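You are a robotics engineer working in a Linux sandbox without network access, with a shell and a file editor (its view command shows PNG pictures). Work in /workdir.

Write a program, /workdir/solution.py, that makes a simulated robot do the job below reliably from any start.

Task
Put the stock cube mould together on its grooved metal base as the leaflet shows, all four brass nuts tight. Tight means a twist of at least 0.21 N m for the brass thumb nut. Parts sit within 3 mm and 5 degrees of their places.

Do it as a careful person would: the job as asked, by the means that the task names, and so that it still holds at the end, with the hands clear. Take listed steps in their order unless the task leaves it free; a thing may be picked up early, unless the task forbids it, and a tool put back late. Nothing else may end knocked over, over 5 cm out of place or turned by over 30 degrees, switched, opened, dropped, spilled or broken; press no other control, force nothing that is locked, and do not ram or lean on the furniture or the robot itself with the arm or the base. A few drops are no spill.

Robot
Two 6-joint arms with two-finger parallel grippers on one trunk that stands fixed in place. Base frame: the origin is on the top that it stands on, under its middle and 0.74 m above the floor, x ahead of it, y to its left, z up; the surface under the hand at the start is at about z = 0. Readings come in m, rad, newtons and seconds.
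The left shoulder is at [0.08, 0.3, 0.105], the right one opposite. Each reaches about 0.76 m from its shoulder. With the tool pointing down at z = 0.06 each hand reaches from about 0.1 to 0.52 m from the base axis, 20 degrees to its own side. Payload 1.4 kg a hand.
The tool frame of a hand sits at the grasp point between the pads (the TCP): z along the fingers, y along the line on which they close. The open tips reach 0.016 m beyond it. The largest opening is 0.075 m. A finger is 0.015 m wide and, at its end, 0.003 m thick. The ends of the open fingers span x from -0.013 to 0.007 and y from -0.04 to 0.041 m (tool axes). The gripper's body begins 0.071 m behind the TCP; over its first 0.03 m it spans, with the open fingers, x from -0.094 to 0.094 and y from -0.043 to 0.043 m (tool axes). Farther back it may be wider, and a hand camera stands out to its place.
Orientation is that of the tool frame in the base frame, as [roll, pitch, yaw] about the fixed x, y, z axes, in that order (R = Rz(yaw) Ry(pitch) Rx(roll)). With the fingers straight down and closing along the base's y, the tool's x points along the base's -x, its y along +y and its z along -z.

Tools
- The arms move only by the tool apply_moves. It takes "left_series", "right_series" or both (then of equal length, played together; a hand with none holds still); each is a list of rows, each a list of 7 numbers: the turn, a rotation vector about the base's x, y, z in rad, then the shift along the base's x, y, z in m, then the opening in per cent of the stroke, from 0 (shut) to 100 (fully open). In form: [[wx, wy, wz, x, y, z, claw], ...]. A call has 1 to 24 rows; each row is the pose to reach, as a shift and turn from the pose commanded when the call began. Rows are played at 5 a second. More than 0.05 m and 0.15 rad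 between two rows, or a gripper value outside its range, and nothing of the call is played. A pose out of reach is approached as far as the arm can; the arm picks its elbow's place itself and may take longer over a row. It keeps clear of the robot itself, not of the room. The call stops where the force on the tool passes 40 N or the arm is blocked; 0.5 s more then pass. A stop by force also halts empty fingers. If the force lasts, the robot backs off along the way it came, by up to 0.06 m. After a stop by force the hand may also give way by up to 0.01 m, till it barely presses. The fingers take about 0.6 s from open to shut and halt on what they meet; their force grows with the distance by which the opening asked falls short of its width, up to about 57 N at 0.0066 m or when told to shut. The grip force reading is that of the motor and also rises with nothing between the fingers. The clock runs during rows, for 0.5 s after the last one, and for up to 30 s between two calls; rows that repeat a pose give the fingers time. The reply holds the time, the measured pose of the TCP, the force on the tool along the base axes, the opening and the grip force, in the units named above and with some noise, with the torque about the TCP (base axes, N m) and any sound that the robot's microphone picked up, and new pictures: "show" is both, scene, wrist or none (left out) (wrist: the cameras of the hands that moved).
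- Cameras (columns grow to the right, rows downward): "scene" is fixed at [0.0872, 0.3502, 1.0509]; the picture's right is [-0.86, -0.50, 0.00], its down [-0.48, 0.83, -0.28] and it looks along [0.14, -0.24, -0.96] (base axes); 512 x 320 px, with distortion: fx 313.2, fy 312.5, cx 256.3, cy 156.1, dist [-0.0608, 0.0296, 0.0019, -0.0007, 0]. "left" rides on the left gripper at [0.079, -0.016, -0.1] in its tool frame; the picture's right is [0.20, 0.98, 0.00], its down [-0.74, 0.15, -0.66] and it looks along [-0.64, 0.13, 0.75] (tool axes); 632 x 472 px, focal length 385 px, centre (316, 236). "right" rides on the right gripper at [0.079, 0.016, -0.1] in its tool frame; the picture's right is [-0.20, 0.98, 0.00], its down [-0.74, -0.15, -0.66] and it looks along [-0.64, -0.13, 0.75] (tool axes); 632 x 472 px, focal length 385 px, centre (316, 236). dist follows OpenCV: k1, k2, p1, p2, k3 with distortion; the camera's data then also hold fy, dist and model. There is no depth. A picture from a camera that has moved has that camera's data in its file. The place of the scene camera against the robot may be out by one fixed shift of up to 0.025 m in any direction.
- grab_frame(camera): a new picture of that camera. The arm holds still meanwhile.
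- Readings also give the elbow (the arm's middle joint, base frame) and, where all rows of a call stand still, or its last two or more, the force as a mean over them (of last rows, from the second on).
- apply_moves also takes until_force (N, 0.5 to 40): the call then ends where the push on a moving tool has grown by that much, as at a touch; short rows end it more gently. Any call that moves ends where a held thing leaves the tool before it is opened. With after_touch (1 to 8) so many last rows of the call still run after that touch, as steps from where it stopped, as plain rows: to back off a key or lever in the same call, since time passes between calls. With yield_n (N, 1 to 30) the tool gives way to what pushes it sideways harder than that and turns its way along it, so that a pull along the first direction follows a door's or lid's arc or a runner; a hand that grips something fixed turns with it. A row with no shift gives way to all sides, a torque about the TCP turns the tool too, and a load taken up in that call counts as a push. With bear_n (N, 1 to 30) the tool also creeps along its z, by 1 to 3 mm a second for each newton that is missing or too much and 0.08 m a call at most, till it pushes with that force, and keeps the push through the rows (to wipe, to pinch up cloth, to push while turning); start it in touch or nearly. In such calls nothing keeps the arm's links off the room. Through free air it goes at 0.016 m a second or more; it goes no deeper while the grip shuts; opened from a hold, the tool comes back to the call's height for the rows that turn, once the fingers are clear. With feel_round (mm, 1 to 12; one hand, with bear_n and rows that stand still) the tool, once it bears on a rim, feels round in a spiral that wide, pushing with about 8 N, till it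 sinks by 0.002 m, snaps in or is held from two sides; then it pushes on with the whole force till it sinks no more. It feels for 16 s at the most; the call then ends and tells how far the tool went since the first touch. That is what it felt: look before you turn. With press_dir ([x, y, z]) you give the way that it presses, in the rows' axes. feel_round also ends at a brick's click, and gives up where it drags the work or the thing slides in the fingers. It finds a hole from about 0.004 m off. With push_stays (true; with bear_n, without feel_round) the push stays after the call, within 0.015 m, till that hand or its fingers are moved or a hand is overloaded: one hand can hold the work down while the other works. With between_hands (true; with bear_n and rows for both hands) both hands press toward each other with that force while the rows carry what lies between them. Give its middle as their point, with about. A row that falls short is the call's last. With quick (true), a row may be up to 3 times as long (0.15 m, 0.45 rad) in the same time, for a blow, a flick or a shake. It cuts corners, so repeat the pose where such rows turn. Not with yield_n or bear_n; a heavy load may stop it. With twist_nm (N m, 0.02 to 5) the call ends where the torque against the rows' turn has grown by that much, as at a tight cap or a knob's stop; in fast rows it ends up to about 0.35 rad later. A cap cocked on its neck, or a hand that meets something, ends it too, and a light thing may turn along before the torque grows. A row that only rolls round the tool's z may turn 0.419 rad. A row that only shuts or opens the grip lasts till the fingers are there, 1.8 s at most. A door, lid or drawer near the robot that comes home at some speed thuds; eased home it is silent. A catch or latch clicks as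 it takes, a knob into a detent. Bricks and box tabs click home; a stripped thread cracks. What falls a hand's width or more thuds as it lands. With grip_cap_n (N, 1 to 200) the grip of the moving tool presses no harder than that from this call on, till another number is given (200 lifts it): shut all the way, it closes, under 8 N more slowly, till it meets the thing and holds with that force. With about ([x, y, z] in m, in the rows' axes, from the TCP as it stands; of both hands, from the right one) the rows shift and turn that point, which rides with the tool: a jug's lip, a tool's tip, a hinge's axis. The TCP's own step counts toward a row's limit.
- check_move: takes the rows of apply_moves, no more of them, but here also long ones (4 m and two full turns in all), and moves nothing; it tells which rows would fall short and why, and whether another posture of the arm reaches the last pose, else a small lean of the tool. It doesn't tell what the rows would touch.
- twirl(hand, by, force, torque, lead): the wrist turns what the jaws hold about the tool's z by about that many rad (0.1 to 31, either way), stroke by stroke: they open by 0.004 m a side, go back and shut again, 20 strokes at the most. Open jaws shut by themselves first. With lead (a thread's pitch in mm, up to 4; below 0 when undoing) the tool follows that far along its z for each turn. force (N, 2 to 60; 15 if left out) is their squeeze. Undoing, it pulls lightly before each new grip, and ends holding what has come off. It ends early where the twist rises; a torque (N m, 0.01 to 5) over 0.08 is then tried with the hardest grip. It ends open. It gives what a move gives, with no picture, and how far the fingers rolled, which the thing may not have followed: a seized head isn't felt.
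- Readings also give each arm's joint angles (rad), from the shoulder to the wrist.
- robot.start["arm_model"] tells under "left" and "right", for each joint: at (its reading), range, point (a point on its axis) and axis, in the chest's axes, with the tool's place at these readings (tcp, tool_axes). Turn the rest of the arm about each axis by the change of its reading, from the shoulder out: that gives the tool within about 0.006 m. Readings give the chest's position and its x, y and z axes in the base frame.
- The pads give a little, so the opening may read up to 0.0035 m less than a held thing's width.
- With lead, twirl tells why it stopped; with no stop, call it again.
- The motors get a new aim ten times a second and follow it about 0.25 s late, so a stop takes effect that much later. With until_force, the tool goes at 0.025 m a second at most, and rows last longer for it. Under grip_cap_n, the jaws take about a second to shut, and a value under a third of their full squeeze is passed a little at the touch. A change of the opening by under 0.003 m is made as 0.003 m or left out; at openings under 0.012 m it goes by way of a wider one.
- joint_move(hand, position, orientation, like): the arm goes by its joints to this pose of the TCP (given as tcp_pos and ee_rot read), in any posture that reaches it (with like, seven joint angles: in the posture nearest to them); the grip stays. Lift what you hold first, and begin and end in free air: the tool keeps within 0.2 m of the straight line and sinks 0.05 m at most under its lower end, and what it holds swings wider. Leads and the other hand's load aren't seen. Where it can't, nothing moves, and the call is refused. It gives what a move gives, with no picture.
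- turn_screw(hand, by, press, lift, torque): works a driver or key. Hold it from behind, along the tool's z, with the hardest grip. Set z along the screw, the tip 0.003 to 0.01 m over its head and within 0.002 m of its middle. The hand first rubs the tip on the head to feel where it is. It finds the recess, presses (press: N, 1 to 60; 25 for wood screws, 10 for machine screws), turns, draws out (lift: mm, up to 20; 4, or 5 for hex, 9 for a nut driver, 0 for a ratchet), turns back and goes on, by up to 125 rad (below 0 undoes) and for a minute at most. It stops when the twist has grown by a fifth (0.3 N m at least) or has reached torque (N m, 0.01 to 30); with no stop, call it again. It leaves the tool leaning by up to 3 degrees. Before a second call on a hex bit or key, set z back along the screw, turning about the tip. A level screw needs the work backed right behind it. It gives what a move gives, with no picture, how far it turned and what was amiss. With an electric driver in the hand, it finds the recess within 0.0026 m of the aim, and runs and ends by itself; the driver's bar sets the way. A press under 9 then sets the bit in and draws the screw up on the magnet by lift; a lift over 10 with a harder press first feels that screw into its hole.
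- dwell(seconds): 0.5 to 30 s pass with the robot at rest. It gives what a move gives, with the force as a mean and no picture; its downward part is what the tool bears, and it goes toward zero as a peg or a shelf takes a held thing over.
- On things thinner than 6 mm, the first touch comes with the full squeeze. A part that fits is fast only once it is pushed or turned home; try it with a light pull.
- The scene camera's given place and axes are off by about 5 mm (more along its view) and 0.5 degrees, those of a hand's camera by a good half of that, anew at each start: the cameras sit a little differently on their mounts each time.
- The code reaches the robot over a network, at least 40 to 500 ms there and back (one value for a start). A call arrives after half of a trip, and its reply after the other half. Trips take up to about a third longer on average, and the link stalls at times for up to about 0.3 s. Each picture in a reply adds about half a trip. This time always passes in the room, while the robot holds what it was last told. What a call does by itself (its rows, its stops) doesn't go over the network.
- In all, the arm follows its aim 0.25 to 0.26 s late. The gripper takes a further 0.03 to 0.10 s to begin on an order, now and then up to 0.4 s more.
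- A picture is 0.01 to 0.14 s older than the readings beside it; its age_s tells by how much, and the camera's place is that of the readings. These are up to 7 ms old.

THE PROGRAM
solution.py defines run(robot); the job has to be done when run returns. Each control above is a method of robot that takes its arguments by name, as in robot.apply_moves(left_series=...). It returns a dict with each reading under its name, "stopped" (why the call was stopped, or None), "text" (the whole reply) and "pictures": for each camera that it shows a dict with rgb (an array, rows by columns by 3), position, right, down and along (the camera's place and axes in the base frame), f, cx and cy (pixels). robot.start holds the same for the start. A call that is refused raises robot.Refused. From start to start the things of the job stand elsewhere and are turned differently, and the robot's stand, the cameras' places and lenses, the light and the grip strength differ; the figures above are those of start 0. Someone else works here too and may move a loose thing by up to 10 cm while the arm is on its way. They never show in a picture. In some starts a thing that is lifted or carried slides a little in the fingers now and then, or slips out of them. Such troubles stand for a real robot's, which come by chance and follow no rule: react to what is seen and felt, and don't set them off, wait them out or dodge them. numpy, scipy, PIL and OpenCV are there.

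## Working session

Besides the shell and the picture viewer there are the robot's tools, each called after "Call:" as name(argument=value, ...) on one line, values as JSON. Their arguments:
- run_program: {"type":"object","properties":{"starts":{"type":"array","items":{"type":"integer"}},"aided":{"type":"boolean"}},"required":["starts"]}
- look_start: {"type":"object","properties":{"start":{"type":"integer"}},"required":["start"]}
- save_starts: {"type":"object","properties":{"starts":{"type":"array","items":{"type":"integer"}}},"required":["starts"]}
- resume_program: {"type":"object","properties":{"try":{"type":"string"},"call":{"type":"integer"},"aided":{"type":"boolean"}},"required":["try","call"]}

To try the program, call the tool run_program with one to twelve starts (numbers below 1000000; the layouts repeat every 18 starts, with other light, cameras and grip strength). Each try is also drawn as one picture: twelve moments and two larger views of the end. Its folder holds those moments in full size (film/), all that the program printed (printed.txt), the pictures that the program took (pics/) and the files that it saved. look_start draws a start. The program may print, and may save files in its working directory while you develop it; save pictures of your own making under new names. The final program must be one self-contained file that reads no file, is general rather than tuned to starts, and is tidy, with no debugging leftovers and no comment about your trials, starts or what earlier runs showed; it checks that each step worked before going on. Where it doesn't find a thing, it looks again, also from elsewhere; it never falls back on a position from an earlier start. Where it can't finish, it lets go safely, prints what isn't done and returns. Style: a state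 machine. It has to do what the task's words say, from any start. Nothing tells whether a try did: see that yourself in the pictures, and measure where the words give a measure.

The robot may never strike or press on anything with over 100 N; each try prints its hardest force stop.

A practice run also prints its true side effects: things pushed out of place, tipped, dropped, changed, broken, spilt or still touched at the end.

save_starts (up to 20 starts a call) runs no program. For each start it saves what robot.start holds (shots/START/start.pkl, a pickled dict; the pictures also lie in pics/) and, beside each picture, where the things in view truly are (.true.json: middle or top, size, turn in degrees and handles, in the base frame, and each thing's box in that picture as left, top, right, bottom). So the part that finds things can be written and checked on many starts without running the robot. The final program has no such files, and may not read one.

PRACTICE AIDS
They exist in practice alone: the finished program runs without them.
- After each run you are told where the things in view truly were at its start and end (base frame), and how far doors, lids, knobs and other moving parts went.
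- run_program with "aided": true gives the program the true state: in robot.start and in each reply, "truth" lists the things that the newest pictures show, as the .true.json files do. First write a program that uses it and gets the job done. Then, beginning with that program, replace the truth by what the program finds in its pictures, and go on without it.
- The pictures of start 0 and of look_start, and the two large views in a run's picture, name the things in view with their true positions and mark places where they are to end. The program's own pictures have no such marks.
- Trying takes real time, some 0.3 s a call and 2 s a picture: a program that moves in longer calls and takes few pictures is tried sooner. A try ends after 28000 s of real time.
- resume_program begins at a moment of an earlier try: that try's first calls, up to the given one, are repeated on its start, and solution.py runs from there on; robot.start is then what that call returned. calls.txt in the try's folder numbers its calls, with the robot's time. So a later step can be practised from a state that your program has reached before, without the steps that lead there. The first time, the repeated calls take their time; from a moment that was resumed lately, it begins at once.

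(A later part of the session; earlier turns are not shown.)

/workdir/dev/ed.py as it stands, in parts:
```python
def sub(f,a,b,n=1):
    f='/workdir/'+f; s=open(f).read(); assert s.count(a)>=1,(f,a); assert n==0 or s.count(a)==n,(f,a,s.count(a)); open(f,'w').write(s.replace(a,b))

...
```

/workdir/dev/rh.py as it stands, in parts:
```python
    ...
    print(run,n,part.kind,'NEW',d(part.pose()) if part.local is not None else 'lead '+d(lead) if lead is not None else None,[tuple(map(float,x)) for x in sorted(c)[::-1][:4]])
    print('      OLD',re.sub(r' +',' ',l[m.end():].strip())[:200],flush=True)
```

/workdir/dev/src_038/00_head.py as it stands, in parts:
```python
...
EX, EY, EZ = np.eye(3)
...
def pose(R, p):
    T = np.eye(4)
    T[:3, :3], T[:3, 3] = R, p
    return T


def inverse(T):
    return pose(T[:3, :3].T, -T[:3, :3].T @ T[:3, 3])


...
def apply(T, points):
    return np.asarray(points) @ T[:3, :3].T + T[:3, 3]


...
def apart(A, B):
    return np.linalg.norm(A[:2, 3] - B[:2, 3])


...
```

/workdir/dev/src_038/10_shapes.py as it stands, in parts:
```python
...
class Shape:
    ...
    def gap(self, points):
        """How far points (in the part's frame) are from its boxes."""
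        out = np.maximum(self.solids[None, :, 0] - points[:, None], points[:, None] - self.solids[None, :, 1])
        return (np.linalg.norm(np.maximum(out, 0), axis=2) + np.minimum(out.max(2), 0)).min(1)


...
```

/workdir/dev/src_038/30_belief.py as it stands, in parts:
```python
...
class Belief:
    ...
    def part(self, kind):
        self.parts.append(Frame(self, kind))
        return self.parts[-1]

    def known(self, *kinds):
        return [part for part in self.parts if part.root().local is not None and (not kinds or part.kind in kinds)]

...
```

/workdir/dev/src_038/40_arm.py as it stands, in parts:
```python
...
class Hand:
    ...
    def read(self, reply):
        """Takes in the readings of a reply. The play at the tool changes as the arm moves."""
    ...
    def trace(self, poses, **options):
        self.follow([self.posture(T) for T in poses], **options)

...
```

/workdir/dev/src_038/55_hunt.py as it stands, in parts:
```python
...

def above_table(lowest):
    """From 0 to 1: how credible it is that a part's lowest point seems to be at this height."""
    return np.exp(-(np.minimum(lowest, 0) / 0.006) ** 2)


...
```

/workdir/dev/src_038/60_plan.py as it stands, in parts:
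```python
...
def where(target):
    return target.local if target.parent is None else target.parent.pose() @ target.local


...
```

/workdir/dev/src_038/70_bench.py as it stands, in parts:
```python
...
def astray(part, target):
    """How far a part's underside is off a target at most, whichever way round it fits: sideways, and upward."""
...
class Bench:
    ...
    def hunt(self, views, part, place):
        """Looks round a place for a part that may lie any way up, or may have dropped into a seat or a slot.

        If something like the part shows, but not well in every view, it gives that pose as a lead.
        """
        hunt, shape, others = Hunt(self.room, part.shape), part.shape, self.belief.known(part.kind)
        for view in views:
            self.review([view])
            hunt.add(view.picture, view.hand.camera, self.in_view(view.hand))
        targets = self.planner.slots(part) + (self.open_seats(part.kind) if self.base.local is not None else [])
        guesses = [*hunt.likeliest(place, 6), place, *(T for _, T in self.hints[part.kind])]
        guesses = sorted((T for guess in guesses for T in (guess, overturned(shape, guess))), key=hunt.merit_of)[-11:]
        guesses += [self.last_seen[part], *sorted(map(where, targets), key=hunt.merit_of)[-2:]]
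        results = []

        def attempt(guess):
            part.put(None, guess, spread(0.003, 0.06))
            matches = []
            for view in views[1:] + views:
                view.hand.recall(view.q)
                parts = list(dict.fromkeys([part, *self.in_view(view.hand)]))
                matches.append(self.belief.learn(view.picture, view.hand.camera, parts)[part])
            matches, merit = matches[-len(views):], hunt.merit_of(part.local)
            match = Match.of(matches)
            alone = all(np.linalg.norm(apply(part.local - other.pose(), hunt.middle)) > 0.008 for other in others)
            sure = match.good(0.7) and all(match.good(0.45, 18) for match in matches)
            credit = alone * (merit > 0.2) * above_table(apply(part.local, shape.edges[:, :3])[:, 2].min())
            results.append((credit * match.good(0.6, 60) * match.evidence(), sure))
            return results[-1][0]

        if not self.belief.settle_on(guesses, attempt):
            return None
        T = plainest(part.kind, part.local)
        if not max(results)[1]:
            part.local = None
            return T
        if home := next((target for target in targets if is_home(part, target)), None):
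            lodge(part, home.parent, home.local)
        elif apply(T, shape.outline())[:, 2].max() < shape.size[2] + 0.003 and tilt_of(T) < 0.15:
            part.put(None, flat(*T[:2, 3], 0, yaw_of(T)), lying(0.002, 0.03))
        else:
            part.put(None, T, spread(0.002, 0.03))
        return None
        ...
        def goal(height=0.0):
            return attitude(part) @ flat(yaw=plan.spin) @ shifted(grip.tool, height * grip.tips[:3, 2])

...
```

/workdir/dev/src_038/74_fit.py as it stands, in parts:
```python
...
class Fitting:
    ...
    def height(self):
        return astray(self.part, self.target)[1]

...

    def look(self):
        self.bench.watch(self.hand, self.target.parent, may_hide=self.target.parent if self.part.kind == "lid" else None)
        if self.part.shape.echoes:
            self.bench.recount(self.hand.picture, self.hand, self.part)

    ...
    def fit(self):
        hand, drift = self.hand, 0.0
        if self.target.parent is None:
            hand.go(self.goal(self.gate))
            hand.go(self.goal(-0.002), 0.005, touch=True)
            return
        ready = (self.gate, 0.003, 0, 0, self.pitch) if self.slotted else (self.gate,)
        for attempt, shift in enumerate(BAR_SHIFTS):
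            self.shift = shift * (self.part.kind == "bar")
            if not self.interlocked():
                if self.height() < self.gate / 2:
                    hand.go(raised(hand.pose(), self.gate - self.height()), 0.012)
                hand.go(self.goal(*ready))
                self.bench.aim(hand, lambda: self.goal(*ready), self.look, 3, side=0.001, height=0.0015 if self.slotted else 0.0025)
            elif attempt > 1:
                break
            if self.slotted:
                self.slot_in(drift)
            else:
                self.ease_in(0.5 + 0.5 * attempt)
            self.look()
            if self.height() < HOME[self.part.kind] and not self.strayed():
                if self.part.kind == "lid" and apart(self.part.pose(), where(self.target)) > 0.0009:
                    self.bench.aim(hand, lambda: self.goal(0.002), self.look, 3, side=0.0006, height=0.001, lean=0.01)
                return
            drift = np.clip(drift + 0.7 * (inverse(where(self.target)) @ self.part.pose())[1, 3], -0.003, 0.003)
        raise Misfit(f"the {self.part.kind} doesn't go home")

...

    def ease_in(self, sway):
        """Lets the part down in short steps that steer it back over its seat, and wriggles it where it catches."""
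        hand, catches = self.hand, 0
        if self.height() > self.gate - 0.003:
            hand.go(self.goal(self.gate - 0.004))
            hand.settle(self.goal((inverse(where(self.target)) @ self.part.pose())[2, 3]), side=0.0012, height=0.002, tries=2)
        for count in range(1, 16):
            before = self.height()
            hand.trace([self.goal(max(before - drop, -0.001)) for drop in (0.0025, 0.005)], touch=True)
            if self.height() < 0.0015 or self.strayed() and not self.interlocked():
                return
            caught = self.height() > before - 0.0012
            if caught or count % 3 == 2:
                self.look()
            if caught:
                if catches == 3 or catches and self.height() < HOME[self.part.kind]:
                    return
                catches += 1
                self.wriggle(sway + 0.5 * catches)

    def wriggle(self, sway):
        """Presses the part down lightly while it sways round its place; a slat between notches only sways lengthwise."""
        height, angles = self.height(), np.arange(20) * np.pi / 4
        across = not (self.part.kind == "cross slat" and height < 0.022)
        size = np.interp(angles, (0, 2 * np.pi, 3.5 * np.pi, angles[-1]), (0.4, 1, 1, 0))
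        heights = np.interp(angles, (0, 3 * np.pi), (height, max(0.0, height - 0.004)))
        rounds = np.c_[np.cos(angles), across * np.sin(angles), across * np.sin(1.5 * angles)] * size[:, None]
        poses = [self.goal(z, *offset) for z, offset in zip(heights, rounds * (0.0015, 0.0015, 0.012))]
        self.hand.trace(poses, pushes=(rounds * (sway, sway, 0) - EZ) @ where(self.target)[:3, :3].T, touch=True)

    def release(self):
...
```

```bash
cd /workdir; cat > /tmp/e.py <<'E'
import sys; sys.path.insert(0,'dev')
from ed import sub
f='src/74_fit.py'
sub(f,'''    def look(self):
        self.bench.watch''','''    def notched(self):
        """Whether a cross slat is between the sides of its notches, which it rubs on."""
        return self.part.kind == "cross slat" and self.height() < 0.022

    def look(self):
        self.bench.watch''')
sub(f,'''            elif attempt > 1:
                break''','''            elif attempt > 2:
                break''')
sub(f,"self.ease_in(0.5 + 0.5 * attempt)","self.ease_in(attempt)")
sub(f,'''    def ease_in(self, sway):
        """Lets the part down in short steps that steer it back over its seat, and wriggles it where it catches."""
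''','''    def press(self, effort):
        """The push that overcomes the rub in the notches."""
        return -EZ * min(1.5 * effort, 6.0) * self.notched()

    def ease_in(self, effort):
        """Lets the part down in short steps that steer it back over its seat; it wriggles with more effort at each catch."""
''')
sub(f,'''            hand.trace([self.goal(max(before - drop, -0.001)) for drop in (0.0025, 0.005)], touch=True)
''','''            poses = [self.goal(max(before - drop, -0.001)) for drop in (0.0025, 0.005)]
            hand.trace(poses, pushes=[self.press(effort + catches)] * 2, touch=True)
''')
sub(f,"self.wriggle(sway + 0.5 * catches)","self.wriggle(effort + catches)")
sub(f,'''    def wriggle(self, sway):''','''    def wriggle(self, effort):''')
sub(f,'''        across = not (self.part.kind == "cross slat" and height < 0.022)
''','''        across, sway = not self.notched(), 0.5 + 0.5 * effort
''')
sub(f,'''        self.hand.trace(poses, pushes=(rounds * (sway, sway, 0) - EZ) @ where(self.target)[:3, :3].T, touch=True)
''','''        pushes = rounds * (sway, sway, 0) - EZ + self.press(effort - 1)
        self.hand.trace(poses, pushes=pushes @ where(self.target)[:3, :3].T, touch=True)
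''')
f='src/70_bench.py'
sub(f,'''        guesses += [self.last_seen[part], *sorted(map(where, targets), key=hunt.merit_of)[-2:]]
''','''        homes = sorted(map(where, targets), key=lambda T: apart(T, self.last_seen[part]))
        guesses += [self.last_seen[part], *homes[:1], *sorted(homes[1:], key=hunt.merit_of)[-2:]]
''')
sub(f,'''            credit = alone * (merit > 0.2) * above_table(''','''            half_hidden = any(astray(part, target)[0] < 0.006 for target in targets if target.seat)
            credit = alone * (merit > (0.04 if half_hidden else 0.2)) * above_table(''')
E
python3 /tmp/e.py; grep -n -A3 "half_hidden = " src/70_bench.py; awk 'length>132' src/*.py; python3 dev/build.py; cd dev; for n in 348 390 453; do OMP_NUM_THREADS=1 python3 rh2.py 038_start454 $n 2>&1 | cut -c1-170 | tail -5; done
```

```text
297:            half_hidden = any(astray(part, target)[0] < 0.006 for target in targets if target.seat)
298-            credit = alone * (merit > (0.04 if half_hidden else 0.2)) * above_table(apply(part.local, shape.edges[:, :3])[:, 2].min())
299-            results.append((credit * match.good(0.6, 60) * match.evidence(), sure))
300-            return results[-1][0]
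            credit = alone * (merit > (0.04 if half_hidden else 0.2)) * above_table(apply(part.local, shape.edges[:, :3])[:, 2].min())
[-19.1  -1.6  42.6] tilt 0.01 0.04 -> [-21.1  -0.7  43.6] tilt 0.04 merit 0.05 ['152:0.32', '144:0.63', '137:0.41'] 0
[-15.   0.  34.] tilt 0.00 0.08 -> [-15.2  -0.   33.8] tilt 0.02 merit 0.08 ['143:0.82', '135:0.81', '128:0.80'] 147
[355.7 -18.4  21. ] tilt 0.00 0.03 -> [356.  -17.4  21.4] tilt 0.01 merit 0.03 ['0:0.00', '0:0.00', '83:0.14'] 0
[324.1 -23.7  21. ] tilt 0.00 0.05 -> [324.6 -22.8  20.3] tilt 0.02 merit 0.06 ['0:0.00', '8:0.46', '76:0.58'] 0
RESULT [-15.  -0.  34.] tilt 0.00 True
[-18.   -2.6  42.7] tilt 0.01 0.04 -> [-19.5  -4.1  42.1] tilt 0.04 merit 0.06 ['53:0.33', '63:0.74', '150:0.66'] 43
[-15.1   0.1  34. ] tilt 0.00 0.11 -> [-15.3   0.2  33.9] tilt 0.02 merit 0.11 ['68:0.86', '79:0.82', '150:0.88'] 122
[197.7 -44.   21. ] tilt 0.00 0.03 -> [198.1 -43.2  21.9] tilt 0.01 merit 0.02 ['116:0.51', '140:0.42', '44:0.45'] 0
[251.8 109.   21.2] tilt 0.00 0.03 -> [251.2 108.4  20.3] tilt 0.00 merit 0.03 ['0:0.00', '0:0.00', '99:0.65'] 0
RESULT [-15.  -0.  34.] tilt 0.00 True
[-19.3  -0.6  47.5] tilt 0.03 0.15 -> [-18.7  -0.2  46.8] tilt 0.01 merit 0.16 ['162:0.79', '155:0.79', '148:0.77'] 154
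[-14.5  -0.7  34. ] tilt 0.00 0.09 -> [-12.3  -3.   35.3] tilt 0.03 merit 0.11 ['139:0.30', '128:0.59', '125:0.44'] 0
[323.5 -24.1  20.9] tilt 0.00 0.05 -> [323.6 -24.4  20.4] tilt 0.01 merit 0.05 ['0:0.00', '17:0.38', '93:0.49'] 0
[291.6 -28.9  20.9] tilt 0.00 0.05 -> [290.6 -27.2  17. ] tilt 0.01 merit 0.07 ['0:0.00', '28:0.97', '65:0.56'] 0
RESULT [-18.7  -0.2  46.8] tilt 0.01 False
```

```bash
cd /workdir; cat > /tmp/e.py <<'E'
import sys; sys.path.insert(0,'dev')
from ed import sub
f='src/70_bench.py'
sub(f,'''            half_hidden = any(astray(part, target)[0] < 0.006 for target in targets if target.seat)
            credit = alone * (merit > (0.04 if half_hidden else 0.2)) * above_table(''','''            half_hidden = any(astray(part, target)[0] < 0.006 for target in targets if target.seat)
            shows = merit > (0.04 if half_hidden else 0.2)
            credit = alone * shows * above_table(''')
E
python3 /tmp/e.py; python3 dev/build.py; grep -c HUNT runs/038*/dbg.txt | tr '\n' ' '; cd dev
python3 - <<'E'
s=open('rh.py').read()
s=s.replace("    print('      OLD'","""    if part.local is not None:
        T=part.pose(); deep=[]
        for o in b.belief.known():
            if o is not part:
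                M=inverse(o.pose())@T; g=np.r_[o.shape.gap(apply(M,part.shape.edges[:,:3])),part.shape.gap(apply(inverse(M),o.shape.edges[:,:3]))]
                if g.min()<0: deep.append((o.kind,round(1000*g.min(),1).item(),int((g<-0.0015).sum())))
        print('      DEEP',deep,'seat',part.seat is not None)
    print('      OLD'""")
open('rh.py','w').write(s)
E
time (for r in $(grep -l HUNT ../runs/038*/dbg.txt | cut -d/ -f3 | grep -v 454); do echo $r; done | OMP_NUM_THREADS=1 timeout 560 xargs -P2 -I{} sh -c 'python3 rh.py {} > /tmp/h_{}.txt 2>&1'); cat /tmp/h_038*.txt | sed 's/  */ /g' | cut -c1-130
```

```text
runs/038_start450/dbg.txt:8 runs/038_start452/dbg.txt:3 runs/038_start453/dbg.txt:0 runs/038_start454/dbg.txt:21 runs/038_start456/dbg.txt:1 runs/038_start460/dbg.txt:1 runs/038_start461/dbg.txt:5 runs/038_start462/dbg.txt:2 runs/038_start463/dbg.txt:0 runs/038_start465/dbg.txt:4 runs/038_start466/dbg.txt:4 runs/038_start467/dbg.txt:0 038_start450 74 long slat NEW [200. -29.5 18. ] tilt 0.0 [(306.0, 0.0, 0.9), (192.0, 0.0, 0.9), (172.0, 3.1, 0.8), (0.0, 3.1, 0.7)
 DEEP [] seat False
 OLD 11s ('mid [200.1 -29.5 18. ] x [ 86.9 -49.4 0. ] z [ 0. 0. 100.]', None, True, 'TRUTH [0.2, -0.03, 0.018] inbase [ 158.4 -157
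038_start450 482 bar NEW [ 276.7 -347.6 6. ] tilt 0.0 [(277.0, 0.0, -0.2), (276.0, 0.0, 0.6), (276.0, 0.0, 0.1), (275.0, 0.0, 0.7)
 DEEP [] seat False
 OLD 21s ('mid [ 275.9 -347.7 6. ] x [-98.5 17.5 0. ] z [ 0. 0. 100.]', None, True, 'TRUTH [0.277, -0.348, 0.006] inbase [468.4 -5
038_start450 545 nut NEW lead [327.3 -74.7 9.8] tilt 3.0 [(16.0, 3.0, -0.0), (0.0, 2.8, 4.1), (0.0, 2.8, -4.0), (0.0, 2.4, 1.2)]
 OLD 19s False
038_start450 554 nut NEW [327.5 -75.2 8.8] tilt 3.1 [(106.0, 3.1, 0.5), (95.0, 3.1, -0.0), (45.0, 0.0, -5.6), (17.0, 0.0, 74.4)]
 DEEP [] seat False
 OLD 50s ('mid [327.4 -75.2 8.8] x [-85.7 -51.5 -2.5] z [ 2.2 1.3 -100. ]', None, False, '')
038_start450 583 nut NEW [170. -31.3 8. ] tilt 0.0 [(115.0, 0.0, 0.0), (115.0, 0.0, -0.0), (64.0, 3.1, 5.3), (61.0, 3.1, 5.1)]
 DEEP [] seat False
 OLD 37s ('mid [169.7 -31.3 8. ] x [ -7.5 -99.7 0. ] z [ 0. 0. 100.]', None, True, '')
038_start450 650 nut NEW [504.2 135.7 8. ] tilt 0.0 [(93.0, 0.1, -0.5), (60.0, 3.1, 4.6), (0.0, 3.1, 1.2), (0.0, 0.0, 72.9)]
 DEEP [] seat False
 OLD 15s ('mid [504.2 135.8 8. ] x [-95.2 -30.6 0. ] z [ 0. 0. 100.]', None, True, 'TRUTH [0.504, 0.136, 0.008] inbase [-33.5 130.
038_start450 668 nut NEW [503.5 135.5 8. ] tilt 0.0 [(73.0, 0.0, 0.5), (73.0, 0.0, 0.5), (68.0, 0.1, 0.1), (44.0, 3.1, 4.5)]
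 DEEP [] seat False
 OLD 20s ('mid [503.6 135.5 8. ] x [86.5 50.1 0. ] z [ 0. 0. 100.]', None, True, 'TRUTH [0.504, 0.136, 0.008] inbase [-33.5 130.6 
038_start450 732 nut NEW [242.5 -17.6 8. ] tilt 0.0 [(95.0, 0.0, -0.5), (58.0, 3.1, 5.4), (0.0, 3.1, -0.7), (0.0, 1.9, 0.7)]
 DEEP [] seat False
 OLD 14s ('mid [243. -17.7 8. ] x [-91.7 -39.8 0. ] z [ 0. 0. 100.]', None, True, 'TRUTH [0.243, -0.017, 0.008] inbase [ 141.7 -11
038_start452 76 long slat NEW [201.8 30.1 19.5] tilt 3.1 [(201.0, 3.1, 0.8), (181.0, 0.0, 0.3), (149.0, 0.0, 0.8), (145.0, 3.1, -0
 DEEP [] seat False
 OLD 17s ('mid [201.7 30.5 18. ] x [48.4 87.5 0. ] z [ 0. 0. 100.]', None, True, 'TRUTH [0.202, 0.029, 0.018] inbase [ 23.9 -180.4
038_start452 565 nut NEW [137.2 0.1 8. ] tilt 0.0 [(100.0, 0.0, -0.3), (100.0, 0.0, -0.3), (53.0, 3.1, 5.6), (51.0, 3.1, 5.6)]
 DEEP [] seat False
 OLD 31s ('mid [137.1 0.2 8. ] x [-91.2 40.9 0. ] z [ 0. 0. 100.]', None, True, 'TRUTH [0.137, -0.001, 0.008] inbase [ 52.7 -246. 
038_start452 601 nut NEW [168. 56.8 8. ] tilt 0.0 [(101.0, 0.0, -0.7), (100.0, 0.0, -0.7), (57.0, 3.1, 5.0), (0.0, 3.1, -1.6)]
 DEEP [] seat False
 OLD 26s ('mid [168. 56.6 8. ] x [-98.8 15.3 0. ] z [ 0. 0. 100.]', None, True, 'TRUTH [0.168, 0.055, 0.008] inbase [ -2.7 -214. 8
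038_start456 353 cross slat NEW [ 386.3 -140.5 34. ] tilt 0.0 [(156.0, 0.0, 18.9), (99.0, 0.1, 20.1), (0.0, 2.7, 35.5), (0.0, 2.7,
 DEEP [('base', -0.0, 0)] seat True
 OLD 18s ('mid [ 386.3 -140.4 34. ] x [-100. -1.3 -0. ] z [ -0. 0. 100.]', 'base', False, 'TRUTH [0.386, -0.138, 0.034] inbase [-4
038_start460 504 nut NEW [171.5 -98.4 8. ] tilt 0.0 [(115.0, 0.0, -0.4), (115.0, 0.0, -0.4), (67.0, 3.1, 5.2), (0.0, 3.1, -0.4)]
 DEEP [] seat False
 OLD 45s ('mid [ 171.3 -100.2 8. ] x [-100. 0.2 0. ] z [ 0. 0. 100.]', None, True, 'TRUTH [0.17, -0.102, 0.008] inbase [ 55.3 -203
038_start461 165 cross slat NEW [217.6 -28.3 14. ] tilt 0.0 [(250.0, 0.0, 0.3), (152.0, 3.1, 0.4), (78.0, 0.4, 2.3), (0.0, 3.1, 0.
 DEEP [] seat False
 OLD 13s ('mid [217.5 -28.6 14. ] x [99.9 3.4 0. ] z [ 0. 0. 100.]', None, True, 'TRUTH [0.217, -0.031, 0.014] inbase [ 150. -171.
038_start461 524 nut NEW [201.5 30.5 8. ] tilt 0.0 [(104.0, 0.0, -1.1), (104.0, 0.0, -1.1), (58.0, 3.1, 4.7), (54.0, 3.1, 4.9)]
 DEEP [] seat False
 OLD 17s ('mid [201.5 31.1 8. ] x [-80.2 -59.7 0. ] z [ 0. 0. 100.]', None, True, 'TRUTH [0.201, 0.028, 0.008] inbase [ 90.8 -186.
038_start461 575 nut NEW lead [ 324.4 -178.8 7.5] tilt 0.0 [(67.0, 0.0, -0.7), (44.0, 3.1, 3.6), (20.0, 2.4, -3.2), (0.0, 3.1, 8.3
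 OLD 12s False
038_start461 581 nut NEW [ 324. -179.2 8. ] tilt 0.0 [(102.0, 0.0, 0.4), (95.0, 0.0, 0.6), (52.0, 3.1, 4.3), (50.0, 3.1, 4.3)]
 DEEP [] seat False
 OLD 35s ('mid [ 324.2 -179.2 8. ] x [-87. -49.4 0. ] z [ 0. 0. 100.]', None, True, 'TRUTH [0.325, -0.182, 0.008] inbase [301.7 -7
038_start461 666 nut NEW [ 198.4 -113.8 8. ] tilt 0.0 [(81.0, 0.0, 0.7), (49.0, 3.1, 4.7), (0.0, 3.1, -0.1), (0.0, 0.0, 110.8)]
 DEEP [] seat False
 OLD 10s ('mid [ 199.3 -113.6 8. ] x [-89.9 -43.8 0. ] z [ 0. 0. 100.]', None, True, 'TRUTH [0.2, -0.117, 0.008] inbase [ 232.4 -1
038_start462 504 nut NEW [231.6 -60.8 8. ] tilt 0.0 [(107.0, 0.0, -0.7), (107.0, 0.0, -0.7), (74.0, 3.1, 5.0), (71.0, 3.1, 5.0)]
 DEEP [] seat False
 OLD 19s ('mid [231.8 -60.4 8. ] x [-79. -61.3 0. ] z [ 0. 0. 100.]', None, True, 'TRUTH [0.232, -0.062, 0.008] inbase [-57.4 154.
038_start462 535 nut NEW [201.3 35.3 8. ] tilt 0.0 [(108.0, 0.0, -0.9), (107.0, 0.0, -1.0), (69.0, 3.1, 4.4), (65.0, 3.1, 4.0)]
 DEEP [] seat False
 OLD 16s ('mid [201.1 36.3 8. ] x [-89.7 -44.2 0. ] z [ 0. 0. 100.]', None, True, 'TRUTH [0.201, 0.035, 0.008] inbase [ 38.4 188.5
038_start465 419 bar NEW [ 291. -217.7 6. ] tilt 0.0 [(252.0, 0.0, -0.6), (223.0, 0.0, -0.6), (128.0, 3.1, -2.0), (117.0, 0.0, -0.
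 DEEP [] seat False
 OLD 37s ('mid [ 291.1 -217.4 6. ] x [ 1.2 -100. 0. ] z [ 0. 0. 100.]', None, True, 'TRUTH [0.292, -0.217, 0.006] inbase [327. -76
038_start465 490 bar NEW [ 335.9 -100.6 6. ] tilt 0.0 [(302.0, 0.0, -0.6), (180.0, 3.1, -0.6), (138.0, 0.1, 1.9), (97.0, 2.7, 0.9)
 DEEP [] seat False
 OLD 21s ('mid [ 336. -100.5 6. ] x [-66.2 74.9 0. ] z [ 0. 0. 100.]', None, True, 'TRUTH [0.337, -0.101, 0.006] inbase [211. -31.
038_start465 561 nut NEW [142. -59.6 8. ] tilt 0.0 [(101.0, 0.0, 0.0), (100.0, 0.0, 0.1), (47.0, 3.1, 5.9), (47.0, 3.1, 5.7)]
 DEEP [] seat False
 OLD 33s ('mid [142.1 -59.5 8. ] x [-93.5 35.6 0. ] z [ 0. 0. 100.]', None, True, 'TRUTH [0.143, -0.059, 0.008] inbase [ 169. -225
038_start465 585 nut NEW [102.6 -0.2 8. ] tilt 0.0 [(114.0, 0.0, 0.2), (58.0, 3.1, 5.1), (0.0, 3.1, -0.0), (0.0, 0.0, 110.0)]
 DEEP [] seat False
 OLD 22s ('mid [102.7 -0.2 8. ] x [ 4. -99.9 0. ] z [ 0. 0. 100.]', None, True, 'TRUTH [0.104, 0.001, 0.008] inbase [ 109. -264. 8
038_start466 526 nut NEW [197.5 -89.2 9.1] tilt 3.1 [(89.0, 3.1, 0.7), (48.0, 0.0, -5.1), (0.0, 3.1, 0.0), (0.0, 0.0, 88.6)]
 DEEP [] seat False
 OLD 30s ('mid [197.1 -88.9 9. ] x [ 7. 99.7 -2.2] z [ -0.2 -2.2 -100. ]', None, False, '')
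038_start466 554 nut NEW [ 48.6 -119.7 14.5] tilt 1.6 [(86.0, 1.6, 1.1), (84.0, 1.6, 2.1), (48.0, 1.5, 1.6), (46.0, 1.6, 0.2)]
 DEEP [] seat False
 OLD 38s ('mid [ 48.6 -120.3 14.3] x [ -0.4 -0.4 -100. ] z [72.6 68.8 -0.5]', None, False, '')
038_start466 650 nut NEW [260.8 -2.7 8. ] tilt 0.0 [(104.0, 0.1, -1.1), (102.0, 0.0, -0.5), (66.0, 3.1, 4.6), (0.0, 3.1, -2.0)]
 DEEP [] seat False
 OLD 13s ('mid [260.6 -2.7 8. ] x [-92.7 -37.5 0. ] z [ 0. 0. 100.]', None, True, '')
038_start466 717 nut NEW [225.8 -26.9 8. ] tilt 0.0 [(109.0, 0.0, -0.9), (58.0, 3.1, 4.6), (0.0, 3.1, -2.0), (0.0, 1.9, -1.1)]
 DEEP [] seat False
 OLD 11s ('mid [225.6 -27.2 8. ] x [-87.8 -47.8 0. ] z [ 0. 0. 100.]', None, True, 'TRUTH [0.228, -0.025, 0.008] inbase [ -49.1 -1
real	3m0.347s
user	5m51.285s
sys	0m1.569s
```

```bash
cd /workdir; grep -H "HUNT.*slat.*None, False" runs/0[23]*/dbg.txt | sed 's/  */ /g' | cut -c6-210; ls -d runs/0[23]*/ck | wc -l
```

```text
025_start108/dbg.txt:[145] HUNT long slat#12 [348.9 224.1] 53s ('mid [543.1 130.4 8.8] x [ 28.3 94.6 -15.5] z [ 82. -32.3 -47.3]', None, False, '')
025_start108/dbg.txt:[168] HUNT long slat#13 [240.9 379.3] 77s ('mid [274.3 328.3 22.4] x [99.7 -2.1 -7.5] z [ -2.5 -99.8 -5.3]', None, False, 'TRUTH [0.272, 0.327, 0.022] inbase [-203.6 -117.2 22. ] yaw 1
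025_start108/dbg.txt:[193] HUNT cross slat#12 [339.5 42.5] 73s ('mid [364.7 41. 41.8] x [98.8 -7.3 13.3] z [-13.5 -2.2 99.1]', None, False, 'TRUTH [0.363, 0.039, 0.042] inbase [75.4 -1.4 42. ] yaw -4.0 til
025_start108/dbg.txt:[253] HUNT cross slat#13 [477.7 239.2] 35s ('mid [454.5 281.6 6.7] x [97.6 21. -6.5] z [ 21. -97.8 0. ]', None, False, 'TRUTH [0.453, 0.28, 0.006] inbase [-172.5 67.2 6. ] yaw 12.0 til
025_start108/dbg.txt:[282] HUNT cross slat#17 [420.7 165.2] 28s ('mid [486.2 200.5 19. ] x [-75.4 60.9 24.5] z [-59. -79.2 15.6]', None, False, 'TRUTH [0.485, 0.199, 0.019] inbase [-94.6 106.2 19. ] yaw -3
025_start109/dbg.txt:[89] HUNT long slat#11 [266.5 123.1] 33s ('mid [253.3 111. 36.6] x [-20.8 97.8 0.1] z [ -1.9 -0.5 100. ]', None, False, 'TRUTH [0.254, 0.105, 0.038] inbase [ 1.6 -19.6 38. ] yaw 101.0 
025_start110/dbg.txt:[156] HUNT cross slat#17 [490.4 271.4] 63s ('mid [478.8 313.1 30.2] x [100. 1.6 0.3] z [ -0.3 -0.5 100. ]', None, False, 'TRUTH [0.467, 0.319, 0.03] inbase [-261.5 89.6 30. ] yaw 1.0 t
025_start110/dbg.txt:[182] HUNT cross slat#19 [501.5 236.4] 108s ('mid [607.4 327. 11.5] x [-98.7 6.1 15.1] z [ 6.2 99.8 0.5]', None, False, 'TRUTH [0.595, 0.333, 0.012] inbase [-273.2 217.8 12. ] yaw -3.0
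025_start112/dbg.txt:[189] HUNT cross slat#17 [ 411.2 -114.2] 87s ('mid [416.8 126.1 40.7] x [-88.9 -42.3 17.7] z [-45.8 79.9 -38.9]', None, False, 'TRUTH [0.446, 0.116, 0.021] inbase [-196.7 44.7 21. ] ya
025_start113/dbg.txt:[79] HUNT long slat#10 [366.2 315.9] 65s ('mid [377.3 351.7 35. ] x [-18.8 96.4 -18.8] z [-0.8 19. 98.2]', None, False, 'TRUTH [0.372, 0.354, 0.034] inbase [-130.3 50.6 34. ] yaw -79.0
025_start113/dbg.txt:[126] HUNT long slat#11 [247.1 371.8] 16s ('mid [257.5 358. 20.4] x [-97.7 20.4 -5.8] z [-20.2 -97.8 -5.2]', None, False, 'TRUTH [0.252, 0.359, 0.02] inbase [-139.5 -69.2 20. ] yaw -11
025_start113/dbg.txt:[177] HUNT long slat#13 [308.3 330.3] 77s ('mid [514.9 230.6 32. ] x [ 63.5 66. -40. ] z [-62.8 74.4 23. ]', None, False, '')
025_start113/dbg.txt:[244] HUNT long slat#11 [281.2 377.2] 51s ('mid [258.5 356. 3.7] x [98.9 14.8 -0.6] z [ 14.8 -98.9 0.1]', None, False, 'TRUTH [0.253, 0.357, 0.003] inbase [-118.9 -120.8 3. ] yaw 9.0 t
025_start113/dbg.txt:[250] HUNT long slat#13 [495.7 210.2] 46s ('mid [562.4 215.9 -2.7] x [ 2. 100. -1.6] z [ 78.7 -2.6 -61.6]', None, False, '')
025_start113/dbg.txt:[289] HUNT cross slat#12 [356.2 172. ] 30s ('mid [474.1 452. 33. ] x [98.2 18.8 1.7] z [ 17. -91.9 35.7]', None, False, 'TRUTH [0.478, 0.451, 0.021] inbase [-261.1 77.3 21. ] yaw 15.0 
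025_start113/dbg.txt:[318] HUNT cross slat#15 [400.6 207.5] 40s ('mid [471.1 442.8 41.2] x [-95.2 -29.5 8.5] z [-30.4 87.4 -37.9]', None, False, 'TRUTH [0.478, 0.451, 0.021] inbase [-261.1 77.3 21. ] yaw 1
025_start113/dbg.txt:[407] HUNT cross slat#12 [341.6 157.7] 23s ('mid [321.9 129.4 26. ] x [96.9 24.5 3. ] z [ 24.1 -96.5 10. ]', None, False, 'TRUTH [0.319, 0.131, 0.026] inbase [86.5 -5.7 26. ] yaw 14.0 
025_start114/dbg.txt:[59] HUNT long slat#11 [358.1 -65.3] 86s ('mid [ 563.2 -210.2 -0.3] x [ 27.5 -95.2 -13.7] z [ 83.5 30.7 -45.6]', None, False, '')
025_start114/dbg.txt:[84] HUNT long slat#12 [199.4 -7. ] 40s ('mid [311.8 -94.5 23.3] x [-91.5 40.3 0.1] z [-40.3 -91.5 1.3]', None, False, 'TRUTH [0.308, -0.096, 0.023] inbase [-88.4 -78.5 23. ] yaw 156.0
025_start114/dbg.txt:[223] HUNT long slat#10 [ 412.4 -182.4] 53s ('mid [ 409.7 -179.6 22.5] x [ -0.6 -100. -0.1] z [100. -0.6 0.9]', None, False, 'TRUTH [0.405, -0.181, 0.023] inbase [-1.7 17. 23. ] yaw -9
025_start114/dbg.txt:[304] HUNT cross slat#12 [ 461.9 -159.6] 27s ('mid [ 649.3 -117.3 28.1] x [-98. -17.5 -9.2] z [-7.6 -9.6 99.2]', None, False, '')
025_start114/dbg.txt:[337] HUNT cross slat#13 [481.5 -32.8] 22s ('mid [475.9 -36.7 2.3] x [-96.3 27.1 -0.4] z [-27.1 -96.3 0.2]', None, False, 'TRUTH [0.471, -0.039, 0.003] inbase [-142.5 86.5 3. ] yaw -16
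025_start114/dbg.txt:[438] HUNT cross slat#13 [ 323.1 -164.8] 16s ('mid [467.6 -30.2 8. ] x [95.2 30.6 0.2] z [ 30.6 -95.2 0. ]', None, False, 'TRUTH [0.464, -0.032, 0.008] inbase [-149.6 79.6 8. ] yaw 18.
025_start114/dbg.txt:[516] HUNT cross slat#12 [ 397.8 -254. ] 12s ('mid [ 395.3 -256.2 47.8] x [100. 1.4 0.3] z [ -0.3 -0.3 100. ]', None, False, 'TRUTH [0.391, -0.258, 0.048] inbase [75.1 2.7 48. ] yaw -1
025_start114/dbg.txt:[524] HUNT cross slat#13 [453.6 -3.1] 16s ('mid [472.6 -31.3 7.3] x [93.1 36.4 0.8] z [ 36.4 -93.1 1.4]', None, False, 'TRUTH [0.468, -0.035, 0.008] inbase [-146.6 83.6 8. ] yaw 21.0 t
025_start122/dbg.txt:[256] HUNT cross slat#15 [437.3 327.4] 78s ('mid [438.4 374.5 30.4] x [99.9 -4. 0.1] z [ -0.2 -2.7 100. ]', None, False, 'TRUTH [0.442, 0.37, 0.03] inbase [171. 163.8 30. ] yaw -3.0 ti
025_start122/dbg.txt:[281] HUNT cross slat#18 [261.3 163. ] 32s ('mid [369.2 332.8 66.7] x [ 29.1 90.5 -31.2] z [ 95.7 -27.9 8.2]', None, False, '')
027_start187/dbg.txt:[171] HUNT cross slat#14 [518.8 -1.8] 14s ('mid [518. 0.6 20.9] x [96.3 26.8 -0.3] z [-3.9 14.9 98.8]', None, False, 'TRUTH [0.511, 0.016, 0.021] inbase [-222.2 94.6 21. ] yaw 17.0 til
027_start190/dbg.txt:[250] HUNT cross slat#18 [ 385.3 -137.3] 13s ('mid [ 381.6 -136.7 47.5] x [ 98.3 -18.2 -0.6] z [ 0.3 -1.4 100. ]', None, False, 'TRUTH [0.365, -0.136, 0.048] inbase [44.5 -6.1 48. ] ya
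028_start222/dbg.txt:[63] HUNT long slat#11 [ 432.1 -190. ] 15s ('mid [ 430.8 -189.9 30.2] x [ 0.3 -100. -0. ] z [-12.5 -0.1 99.2]', None, False, 'TRUTH [0.431, -0.183, 0.03] inbase [ 0.8 43. 30. ] yaw 91.
038_start454/dbg.txt:[390] HUNT cross slat#18 [300. -53.1] 42s ('mid [439.5 163.7 30.2] x [-95.6 -26.8 12.4] z [ 29.3 -82. 49.2]', None, False, 'TRUTH [0.442, 0.149, 0.021] inbase [-229.1 37.3 21. ] yaw 4.
038_start454/dbg.txt:[489] HUNT cross slat#17 [468.9 -81. ] 35s ('mid [379.1 -94.8 47.1] x [99.5 -9.8 0.1] z [ -0.2 -0.7 100. ]', None, False, 'TRUTH [0.379, -0.094, 0.048] inbase [19.1 -0. 48. ] yaw -6.0 
038_start454/dbg.txt:[536] HUNT cross slat#17 [379.8 -95.2] 13s ('mid [379.3 -94.6 46.9] x [99.5 -9.6 -0.8] z [ 0.7 -0.7 100. ]', None, False, 'TRUTH [0.38, -0.094, 0.048] inbase [19. 1. 48.] yaw -6.0 tilt
038_start454/dbg.txt:[583] HUNT cross slat#17 [380.1 -95.6] 14s ('mid [379.3 -94.4 46.5] x [ 99.5 -10.2 -0. ] z [ -0.1 -1.4 100. ]', None, False, 'TRUTH [0.38, -0.094, 0.048] inbase [19.1 -0. 48. ] yaw -6.
038_start454/dbg.txt:[635] HUNT cross slat#17 [377.9 -94.7] 14s ('mid [379.1 -94.3 46.9] x [99.5 -9.7 -0.5] z [ 0.5 -0.5 100. ]', None, False, 'TRUTH [0.38, -0.093, 0.048] inbase [19.1 -0. 48. ] yaw -6.0 t
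038_start454/dbg.txt:[738] HUNT cross slat#17 [423.6 62.8] 13s ('mid [359.8 -88.3 55.4] x [ 93.7 -31.4 -15.4] z [34.5 75.6 55.7]', None, False, 'TRUTH [0.381, -0.094, 0.048] inbase [20. 1.1 48. ] yaw -6.0 
71
```

```bash
cd /workdir/dev; cat > /tmp/jobs.txt <<'E'
025_start112 189
025_start113 79 289 318
025_start110 156 182
025_start108 168 193 282
025_start109 89
025_start122 256 281
027_start190 250
038_start454 489 583 738
025_start114 438 516
E
time (OMP_NUM_THREADS=1 timeout 560 xargs -P2 -L1 python3 rh.py < /tmp/jobs.txt 2>&1 | grep -v "OLD" | sed 's/  */ /g' | cut -c1-150)
```

```text
Traceback (most recent call last):
 File "/workdir/dev/rh.py", line 9, in <module>
 j=job(run,ck); b=j.bench; r=j.robot; n=int(m[1]); part=b.belief.parts[int(m[2])]; place=flat(*np.array(m[3].split(),float)/1000)
 File "/workdir/dev/rp.py", line 23, in job
 d='/workdir/runs/'+run; r=Fake(d,n)
 ~~~~^^^^^
 File "/workdir/dev/rp.py", line 10, in __init__
 s.d=d; s.L={e[0]:e for e in rec.load(d) if e[1]!='note'}; s.n=n; s.start=s.get(0); s.halt=10**9
 ~~~~~~~~^^^
 File "/workdir/dev/rec.py", line 25, in load
 with open(d+'/log.pkl','rb') as f:
 ~~~~^^^^^^^^^^^^^^^^^^^
FileNotFoundError: [Errno 2] No such file or directory: '/workdir/runs/025_start112/log.pkl'
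Traceback (most recent call last):
 File "/workdir/dev/rh.py", line 9, in <module>
 j=job(run,ck); b=j.bench; r=j.robot; n=int(m[1]); part=b.belief.parts[int(m[2])]; place=flat(*np.array(m[3].split(),float)/1000)
 File "/workdir/dev/rp.py", line 23, in job
 d='/workdir/runs/'+run; r=Fake(d,n)
 ~~~~^^^^^
 File "/workdir/dev/rp.py", line 10, in __init__
 s.d=d; s.L={e[0]:e for e in rec.load(d) if e[1]!='note'}; s.n=n; s.start=s.get(0); s.halt=10**9
 ~~~~~~~~^^^
 File "/workdir/dev/rec.py", line 25, in load
 with open(d+'/log.pkl','rb') as f:
 ~~~~^^^^^^^^^^^^^^^^^^^
FileNotFoundError: [Errno 2] No such file or directory: '/workdir/runs/025_start113/log.pkl'
Traceback (most recent call last):
 File "/workdir/dev/rh.py", line 9, in <module>
 j=job(run,ck); b=j.bench; r=j.robot; n=int(m[1]); part=b.belief.parts[int(m[2])]; place=flat(*np.array(m[3].split(),float)/1000)
 File "/workdir/dev/rp.py", line 23, in job
 d='/workdir/runs/'+run; r=Fake(d,n)
 ~~~~^^^^^
 File "/workdir/dev/rp.py", line 10, in __init__
 s.d=d; s.L={e[0]:e for e in rec.load(d) if e[1]!='note'}; s.n=n; s.start=s.get(0); s.halt=10**9
 ~~~~~~~~^^^
 File "/workdir/dev/rec.py", line 25, in load
 with open(d+'/log.pkl','rb') as f:
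 ~~~~^^^^^^^^^^^^^^^^^^^
FileNotFoundError: [Errno 2] No such file or directory: '/workdir/runs/025_start110/log.pkl'
Traceback (most recent call last):
 File "/workdir/dev/rh.py", line 9, in <module>
 j=job(run,ck); b=j.bench; r=j.robot; n=int(m[1]); part=b.belief.parts[int(m[2])]; place=flat(*np.array(m[3].split(),float)/1000)
 File "/workdir/dev/rp.py", line 23, in job
 d='/workdir/runs/'+run; r=Fake(d,n)
 ~~~~^^^^^
 File "/workdir/dev/rp.py", line 10, in __init__
 s.d=d; s.L={e[0]:e for e in rec.load(d) if e[1]!='note'}; s.n=n; s.start=s.get(0); s.halt=10**9
 ~~~~~~~~^^^
 File "/workdir/dev/rec.py", line 25, in load
 with open(d+'/log.pkl','rb') as f:
 ~~~~^^^^^^^^^^^^^^^^^^^
FileNotFoundError: [Errno 2] No such file or directory: '/workdir/runs/025_start108/log.pkl'
Traceback (most recent call last):
 File "/workdir/dev/rh.py", line 9, in <module>
 j=job(run,ck); b=j.bench; r=j.robot; n=int(m[1]); part=b.belief.parts[int(m[2])]; place=flat(*np.array(m[3].split(),float)/1000)
 File "/workdir/dev/rp.py", line 23, in job
 d='/workdir/runs/'+run; r=Fake(d,n)
 ~~~~^^^^^
 File "/workdir/dev/rp.py", line 10, in __init__
 s.d=d; s.L={e[0]:e for e in rec.load(d) if e[1]!='note'}; s.n=n; s.start=s.get(0); s.halt=10**9
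 ~~~~~~~~^^^
 File "/workdir/dev/rec.py", line 25, in load
 with open(d+'/log.pkl','rb') as f:
 ~~~~^^^^^^^^^^^^^^^^^^^
FileNotFoundError: [Errno 2] No such file or directory: '/workdir/runs/025_start122/log.pkl'
Traceback (most recent call last):
 File "/workdir/dev/rh.py", line 9, in <module>
 j=job(run,ck); b=j.bench; r=j.robot; n=int(m[1]); part=b.belief.parts[int(m[2])]; place=flat(*np.array(m[3].split(),float)/1000)
 File "/workdir/dev/rp.py", line 25, in job
 j=pickle.load(open(f'{d}/ck/{n:04d}.pkl','rb'))
 ~~~~^^^^^^^^^^^^^^^^^^^^^^^^^^^^
FileNotFoundError: [Errno 2] No such file or directory: '/workdir/runs/025_start109/ck/0077.pkl'
027_start190 250 cross slat NEW [ 381.6 -136.7 47.5] tilt 0.0 [(173.0, 0.0, 33.1), (54.0, 1.4, 27.9), (50.0, 1.7, 27.8), (36.0, 1.9, 10.4)]
 DEEP [('long slat', -0.2, 0), ('long slat', -0.2, 0), ('long slat', -0.7, 0)] seat False
Traceback (most recent call last):
 File "/workdir/dev/rh.py", line 9, in <module>
 j=job(run,ck); b=j.bench; r=j.robot; n=int(m[1]); part=b.belief.parts[int(m[2])]; place=flat(*np.array(m[3].split(),float)/1000)
 File "/workdir/dev/rp.py", line 23, in job
 d='/workdir/runs/'+run; r=Fake(d,n)
 ~~~~^^^^^
 File "/workdir/dev/rp.py", line 10, in __init__
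 s.d=d; s.L={e[0]:e for e in rec.load(d) if e[1]!='note'}; s.n=n; s.start=s.get(0); s.halt=10**9
 ~~~~~~~~^^^
 File "/workdir/dev/rec.py", line 25, in load
 with open(d+'/log.pkl','rb') as f:
 ~~~~^^^^^^^^^^^^^^^^^^^
FileNotFoundError: [Errno 2] No such file or directory: '/workdir/runs/025_start114/log.pkl'
038_start454 489 cross slat NEW [379.3 -95.1 47.1] tilt 0.0 [(165.0, 0.0, 33.0), (0.0, 2.7, 9.4), (0.0, 2.1, 22.2), (0.0, 2.0, 27.5)]
 DEEP [('long slat', -0.4, 0), ('long slat', -0.4, 0), ('long slat', -0.4, 0), ('long slat', -0.5, 0)] seat False
038_start454 583 cross slat NEW [379.2 -94.4 46.5] tilt 0.0 [(185.0, 0.0, 32.4), (183.0, 0.0, 32.5), (0.0, 2.5, 36.3), (0.0, 2.0, 30.9)]
 DEEP [('long slat', -1.0, 0), ('long slat', -1.1, 0), ('long slat', -1.0, 0), ('long slat', -1.1, 0)] seat False
038_start454 738 cross slat NEW [379.3 -90.2 34. ] tilt 0.0 [(78.0, 0.0, 18.9), (74.0, 1.1, 36.7), (58.0, 2.0, 37.9), (54.0, 1.0, 40.8)]
 DEEP [('long slat', -0.0, 0), ('long slat', -0.0, 0)] seat True
real	1m3.183s
user	1m19.183s
sys	0m0.522s
```

```bash
cd /workdir; grep -n -A6 "def post" src/10_shapes.py; cat > /tmp/e.py <<'E'
import sys; sys.path.insert(0,'dev')
from ed import sub
sub('src/70_bench.py','''            alone = all(np.linalg.norm(apply(part.local - other.pose(), hunt.middle)) > 0.008 for other in others)
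''','''            alone = not any(clash(part, other) for other in others)
''')
sub('src/55_hunt.py','''def above_table(lowest):''','''def clash(part, other):
    """Whether two parts of a kind would be in the same place, or two slats would run through each other."""
    off, middle = inverse(other.pose()) @ part.pose(), EZ * part.shape.size[2] / 2
    through = part.kind.endswith("slat") and other.shape.gap(apply(off, part.shape.edges[:, :3])).min() < -0.0018
    return through or np.linalg.norm(apply(off, middle) - middle) < 0.008


def above_table(lowest):''')
E
python3 /tmp/e.py; python3 dev/build.py; cd dev; (OMP_NUM_THREADS=1 python3 rh2.py 038_start454 390 2>&1 | cut -c1-150 | tail -16 ) & (OMP_NUM_THREADS=1 python3 rh.py 038_start454 489 738 2>&1 | grep -v OLD| cut -c1-150 > /tmp/o.txt); wait; cat /tmp/o.txt
```

```text
82:    def post(self, x, y, radius, low, high):
83-        self.posts.append((x, y, radius, low, high))
84-        for a, b in ((0.92, 0.38), (0.7, 0.7), (0.38, 0.92))[(0 if radius > 0.01 else 1):(3 if radius > 0.01 else 2)]:
85-            self.solid((x - a * radius, y - b * radius, low), (x + a * radius, y + b * radius, high))
86-
87-    def facing(self, eye):
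88-        """The edge rows that are turned toward an eye (given in the part's frame)."""
[312.8 -34.8  20. ] tilt 1.90 0.35 -> [312.8 -34.8  20. ] tilt 1.90 merit 0.35 ['0:0.00', '0:0.00', '0:0.00'] 0
[226.  -42.5  49.7] tilt 2.04 0.43 -> [226.4 -42.8  49.9] tilt 2.06 merit 0.2 ['67:0.57', '191:0.41', '42:0.68'] 0
[227.1 -30.8  40. ] tilt 2.09 0.43 -> [227.  -30.4  39.7] tilt 2.08 merit 0.39 ['82:0.43', '133:0.80', '56:0.79'] 65
[255.3 -12.9  42.5] tilt 1.10 0.44 -> [254.4 -12.6  41.6] tilt 1.09 merit 0.38 ['5:0.54', '79:0.61', '41:0.54'] 0
[250.6  -0.1  45.2] tilt 1.14 0.45 -> [250.2   0.2  43.8] tilt 1.15 merit 0.39 ['7:0.41', '63:0.60', '45:0.52'] 0
[256.6 -12.3  42.5] tilt 2.04 0.46 -> [256.8 -11.6  41.9] tilt 2.06 merit 0.42 ['4:0.87', '84:0.61', '10:0.82'] 19
[249.8  -1.6  45.2] tilt 2.00 0.47 -> [249.   -3.5  44.2] tilt 1.99 merit 0.36 ['7:0.44', '76:0.66', '47:0.57'] 0
[312.3 -34.7  20. ] tilt 1.24 0.47 -> [311.7 -34.2  18.8] tilt 1.26 merit 0.44 ['0:0.00', '0:0.00', '11:0.94'] 0
[226.3 -30.8  40. ] tilt 1.05 0.47 -> [225.6 -30.4  40.4] tilt 1.05 merit 0.46 ['79:0.42', '118:0.83', '49:0.83'] 61
[236.9 -33.6  34.6] tilt 1.04 0.48 -> [237.4 -34.1  34.1] tilt 1.04 merit 0.42 ['58:0.60', '106:0.86', '53:0.80'] 71
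[236.3 -33.4  34.6] tilt 2.10 0.49 -> [236.5 -33.8  34.6] tilt 2.10 merit 0.41 ['61:0.59', '118:0.81', '58:0.81'] 72
[-18.   -2.6  42.7] tilt 0.01 0.04 -> [-19.5  -4.1  42.1] tilt 0.04 merit 0.06 ['53:0.33', '63:0.74', '150:0.66'] 43
[-15.1   0.1  34. ] tilt 0.00 0.11 -> [-15.3   0.2  33.9] tilt 0.02 merit 0.11 ['68:0.86', '79:0.82', '150:0.88'] 122
[197.7 -44.   21. ] tilt 0.00 0.03 -> [198.1 -43.2  21.9] tilt 0.01 merit 0.02 ['116:0.51', '140:0.42', '44:0.45'] 0
[251.8 109.   21.2] tilt 0.00 0.03 -> [251.2 108.4  20.3] tilt 0.00 merit 0.03 ['0:0.00', '0:0.00', '99:0.65'] 0
RESULT [-15.  -0.  34.] tilt 0.00 True
038_start454 489 cross slat NEW [379.3 -95.1  47.1] tilt 0.0 [(165.0, 0.0, 33.0), (0.0, 2.7, 9.4), (0.0, 2.1, 22.2), (0.0, 2.0, 27.5)]
      DEEP [('long slat', -0.4, 0), ('long slat', -0.4, 0), ('long slat', -0.4, 0), ('long slat', -0.5, 0)] seat False
038_start454 738 cross slat NEW [379.3 -90.2  34. ] tilt 0.0 [(78.0, 0.0, 18.9), (54.0, 1.0, 40.8), (52.0, 2.1, 39.5), (48.0, 1.0, 38.9)]
      DEEP [('long slat', -0.0, 0), ('long slat', -0.0, 0)] seat True
```

```bash
cd /workdir; cp dev/src_038/55_hunt.py src/55_hunt.py; cat > /tmp/e.py <<'E'
import sys; sys.path.insert(0,'dev')
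from ed import sub
f='src/70_bench.py'
sub(f,'''            alone = not any(clash(part, other) for other in others)
''','''            alone = all(np.linalg.norm(apply(part.local - other.pose(), hunt.middle)) > 0.008 for other in others)
''')
sub(f,"        if not max(results)[1]:\n","        if not max(results)[1] or apart(T, place) > 0.14:\n")
sub(f,"If something like the part shows, but not well in every view, it gives that pose as a lead.","If something like the part shows, but far off or not well in every view, it gives that pose as a lead.")
E
python3 /tmp/e.py; diff -r dev/src_038 src; dev/mk.sh "len(j.bench.seated('cross slat'))==6"; cat solution.py; df -h /workdir | tail -1
```

```text
diff -r dev/src_038/70_bench.py src/70_bench.py
273c273
<         If something like the part shows, but not well in every view, it gives that pose as a lead.
---
>         If something like the part shows, but far off or not well in every view, it gives that pose as a lead.
282c282,283
<         guesses += [self.last_seen[part], *sorted(map(where, targets), key=hunt.merit_of)[-2:]]
---
>         homes = sorted(map(where, targets), key=lambda T: apart(T, self.last_seen[part]))
>         guesses += [self.last_seen[part], *homes[:1], *sorted(homes[1:], key=hunt.merit_of)[-2:]]
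296c297,299
<             credit = alone * (merit > 0.2) * above_table(apply(part.local, shape.edges[:, :3])[:, 2].min())
---
>             half_hidden = any(astray(part, target)[0] < 0.006 for target in targets if target.seat)
>             shows = merit > (0.04 if half_hidden else 0.2)
>             credit = alone * shows * above_table(apply(part.local, shape.edges[:, :3])[:, 2].min())
303c306
<         if not max(results)[1]:
---
>         if not max(results)[1] or apart(T, place) > 0.14:
diff -r dev/src_038/74_fit.py src/74_fit.py
35a36,39
>     def notched(self):
>         """Whether a cross slat is between the sides of its notches, which it rubs on."""
>         return self.part.kind == "cross slat" and self.height() < 0.022
> 
67c71
<             elif attempt > 1:
---
>             elif attempt > 2:
72c76
<                 self.ease_in(0.5 + 0.5 * attempt)
---
>                 self.ease_in(attempt)
94,95c98,103
<     def ease_in(self, sway):
<         """Lets the part down in short steps that steer it back over its seat, and wriggles it where it catches."""
---
>     def press(self, effort):
>         """The push that overcomes the rub in the notches."""
>         return -EZ * min(1.5 * effort, 6.0) * self.notched()
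> 
>     def ease_in(self, effort):
>         """Lets the part down in short steps that steer it back over its seat; it wriggles with more effort at each catch."""
102c110,111
<             hand.trace([self.goal(max(before - drop, -0.001)) for drop in (0.0025, 0.005)], touch=True)
---
>             poses = [self.goal(max(before - drop, -0.001)) for drop in (0.0025, 0.005)]
>             hand.trace(poses, pushes=[self.press(effort + catches)] * 2, touch=True)
112c121
<                 self.wriggle(sway + 0.5 * catches)
---
>                 self.wriggle(effort + catches)
114c123
<     def wriggle(self, sway):
---
>     def wriggle(self, effort):
117c126
<         across = not (self.part.kind == "cross slat" and height < 0.022)
---
>         across, sway = not self.notched(), 0.5 + 0.5 * effort
122c131,132
<         self.hand.trace(poses, pushes=(rounds * (sway, sway, 0) - EZ) @ where(self.target)[:3, :3].T, touch=True)
---
>         pushes = rounds * (sway, sway, 0) - EZ + self.press(effort - 1)
>         self.hand.trace(poses, pushes=pushes @ where(self.target)[:3, :3].T, touch=True)
import sys; sys.path.insert(0,'/workdir/dev')
import dbg
def run(robot): dbg.main(robot,resume=None,stop=lambda j:len(j.bench.seated('cross slat'))==6)
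/dev/vda        252G   33G   50G  40% /
```

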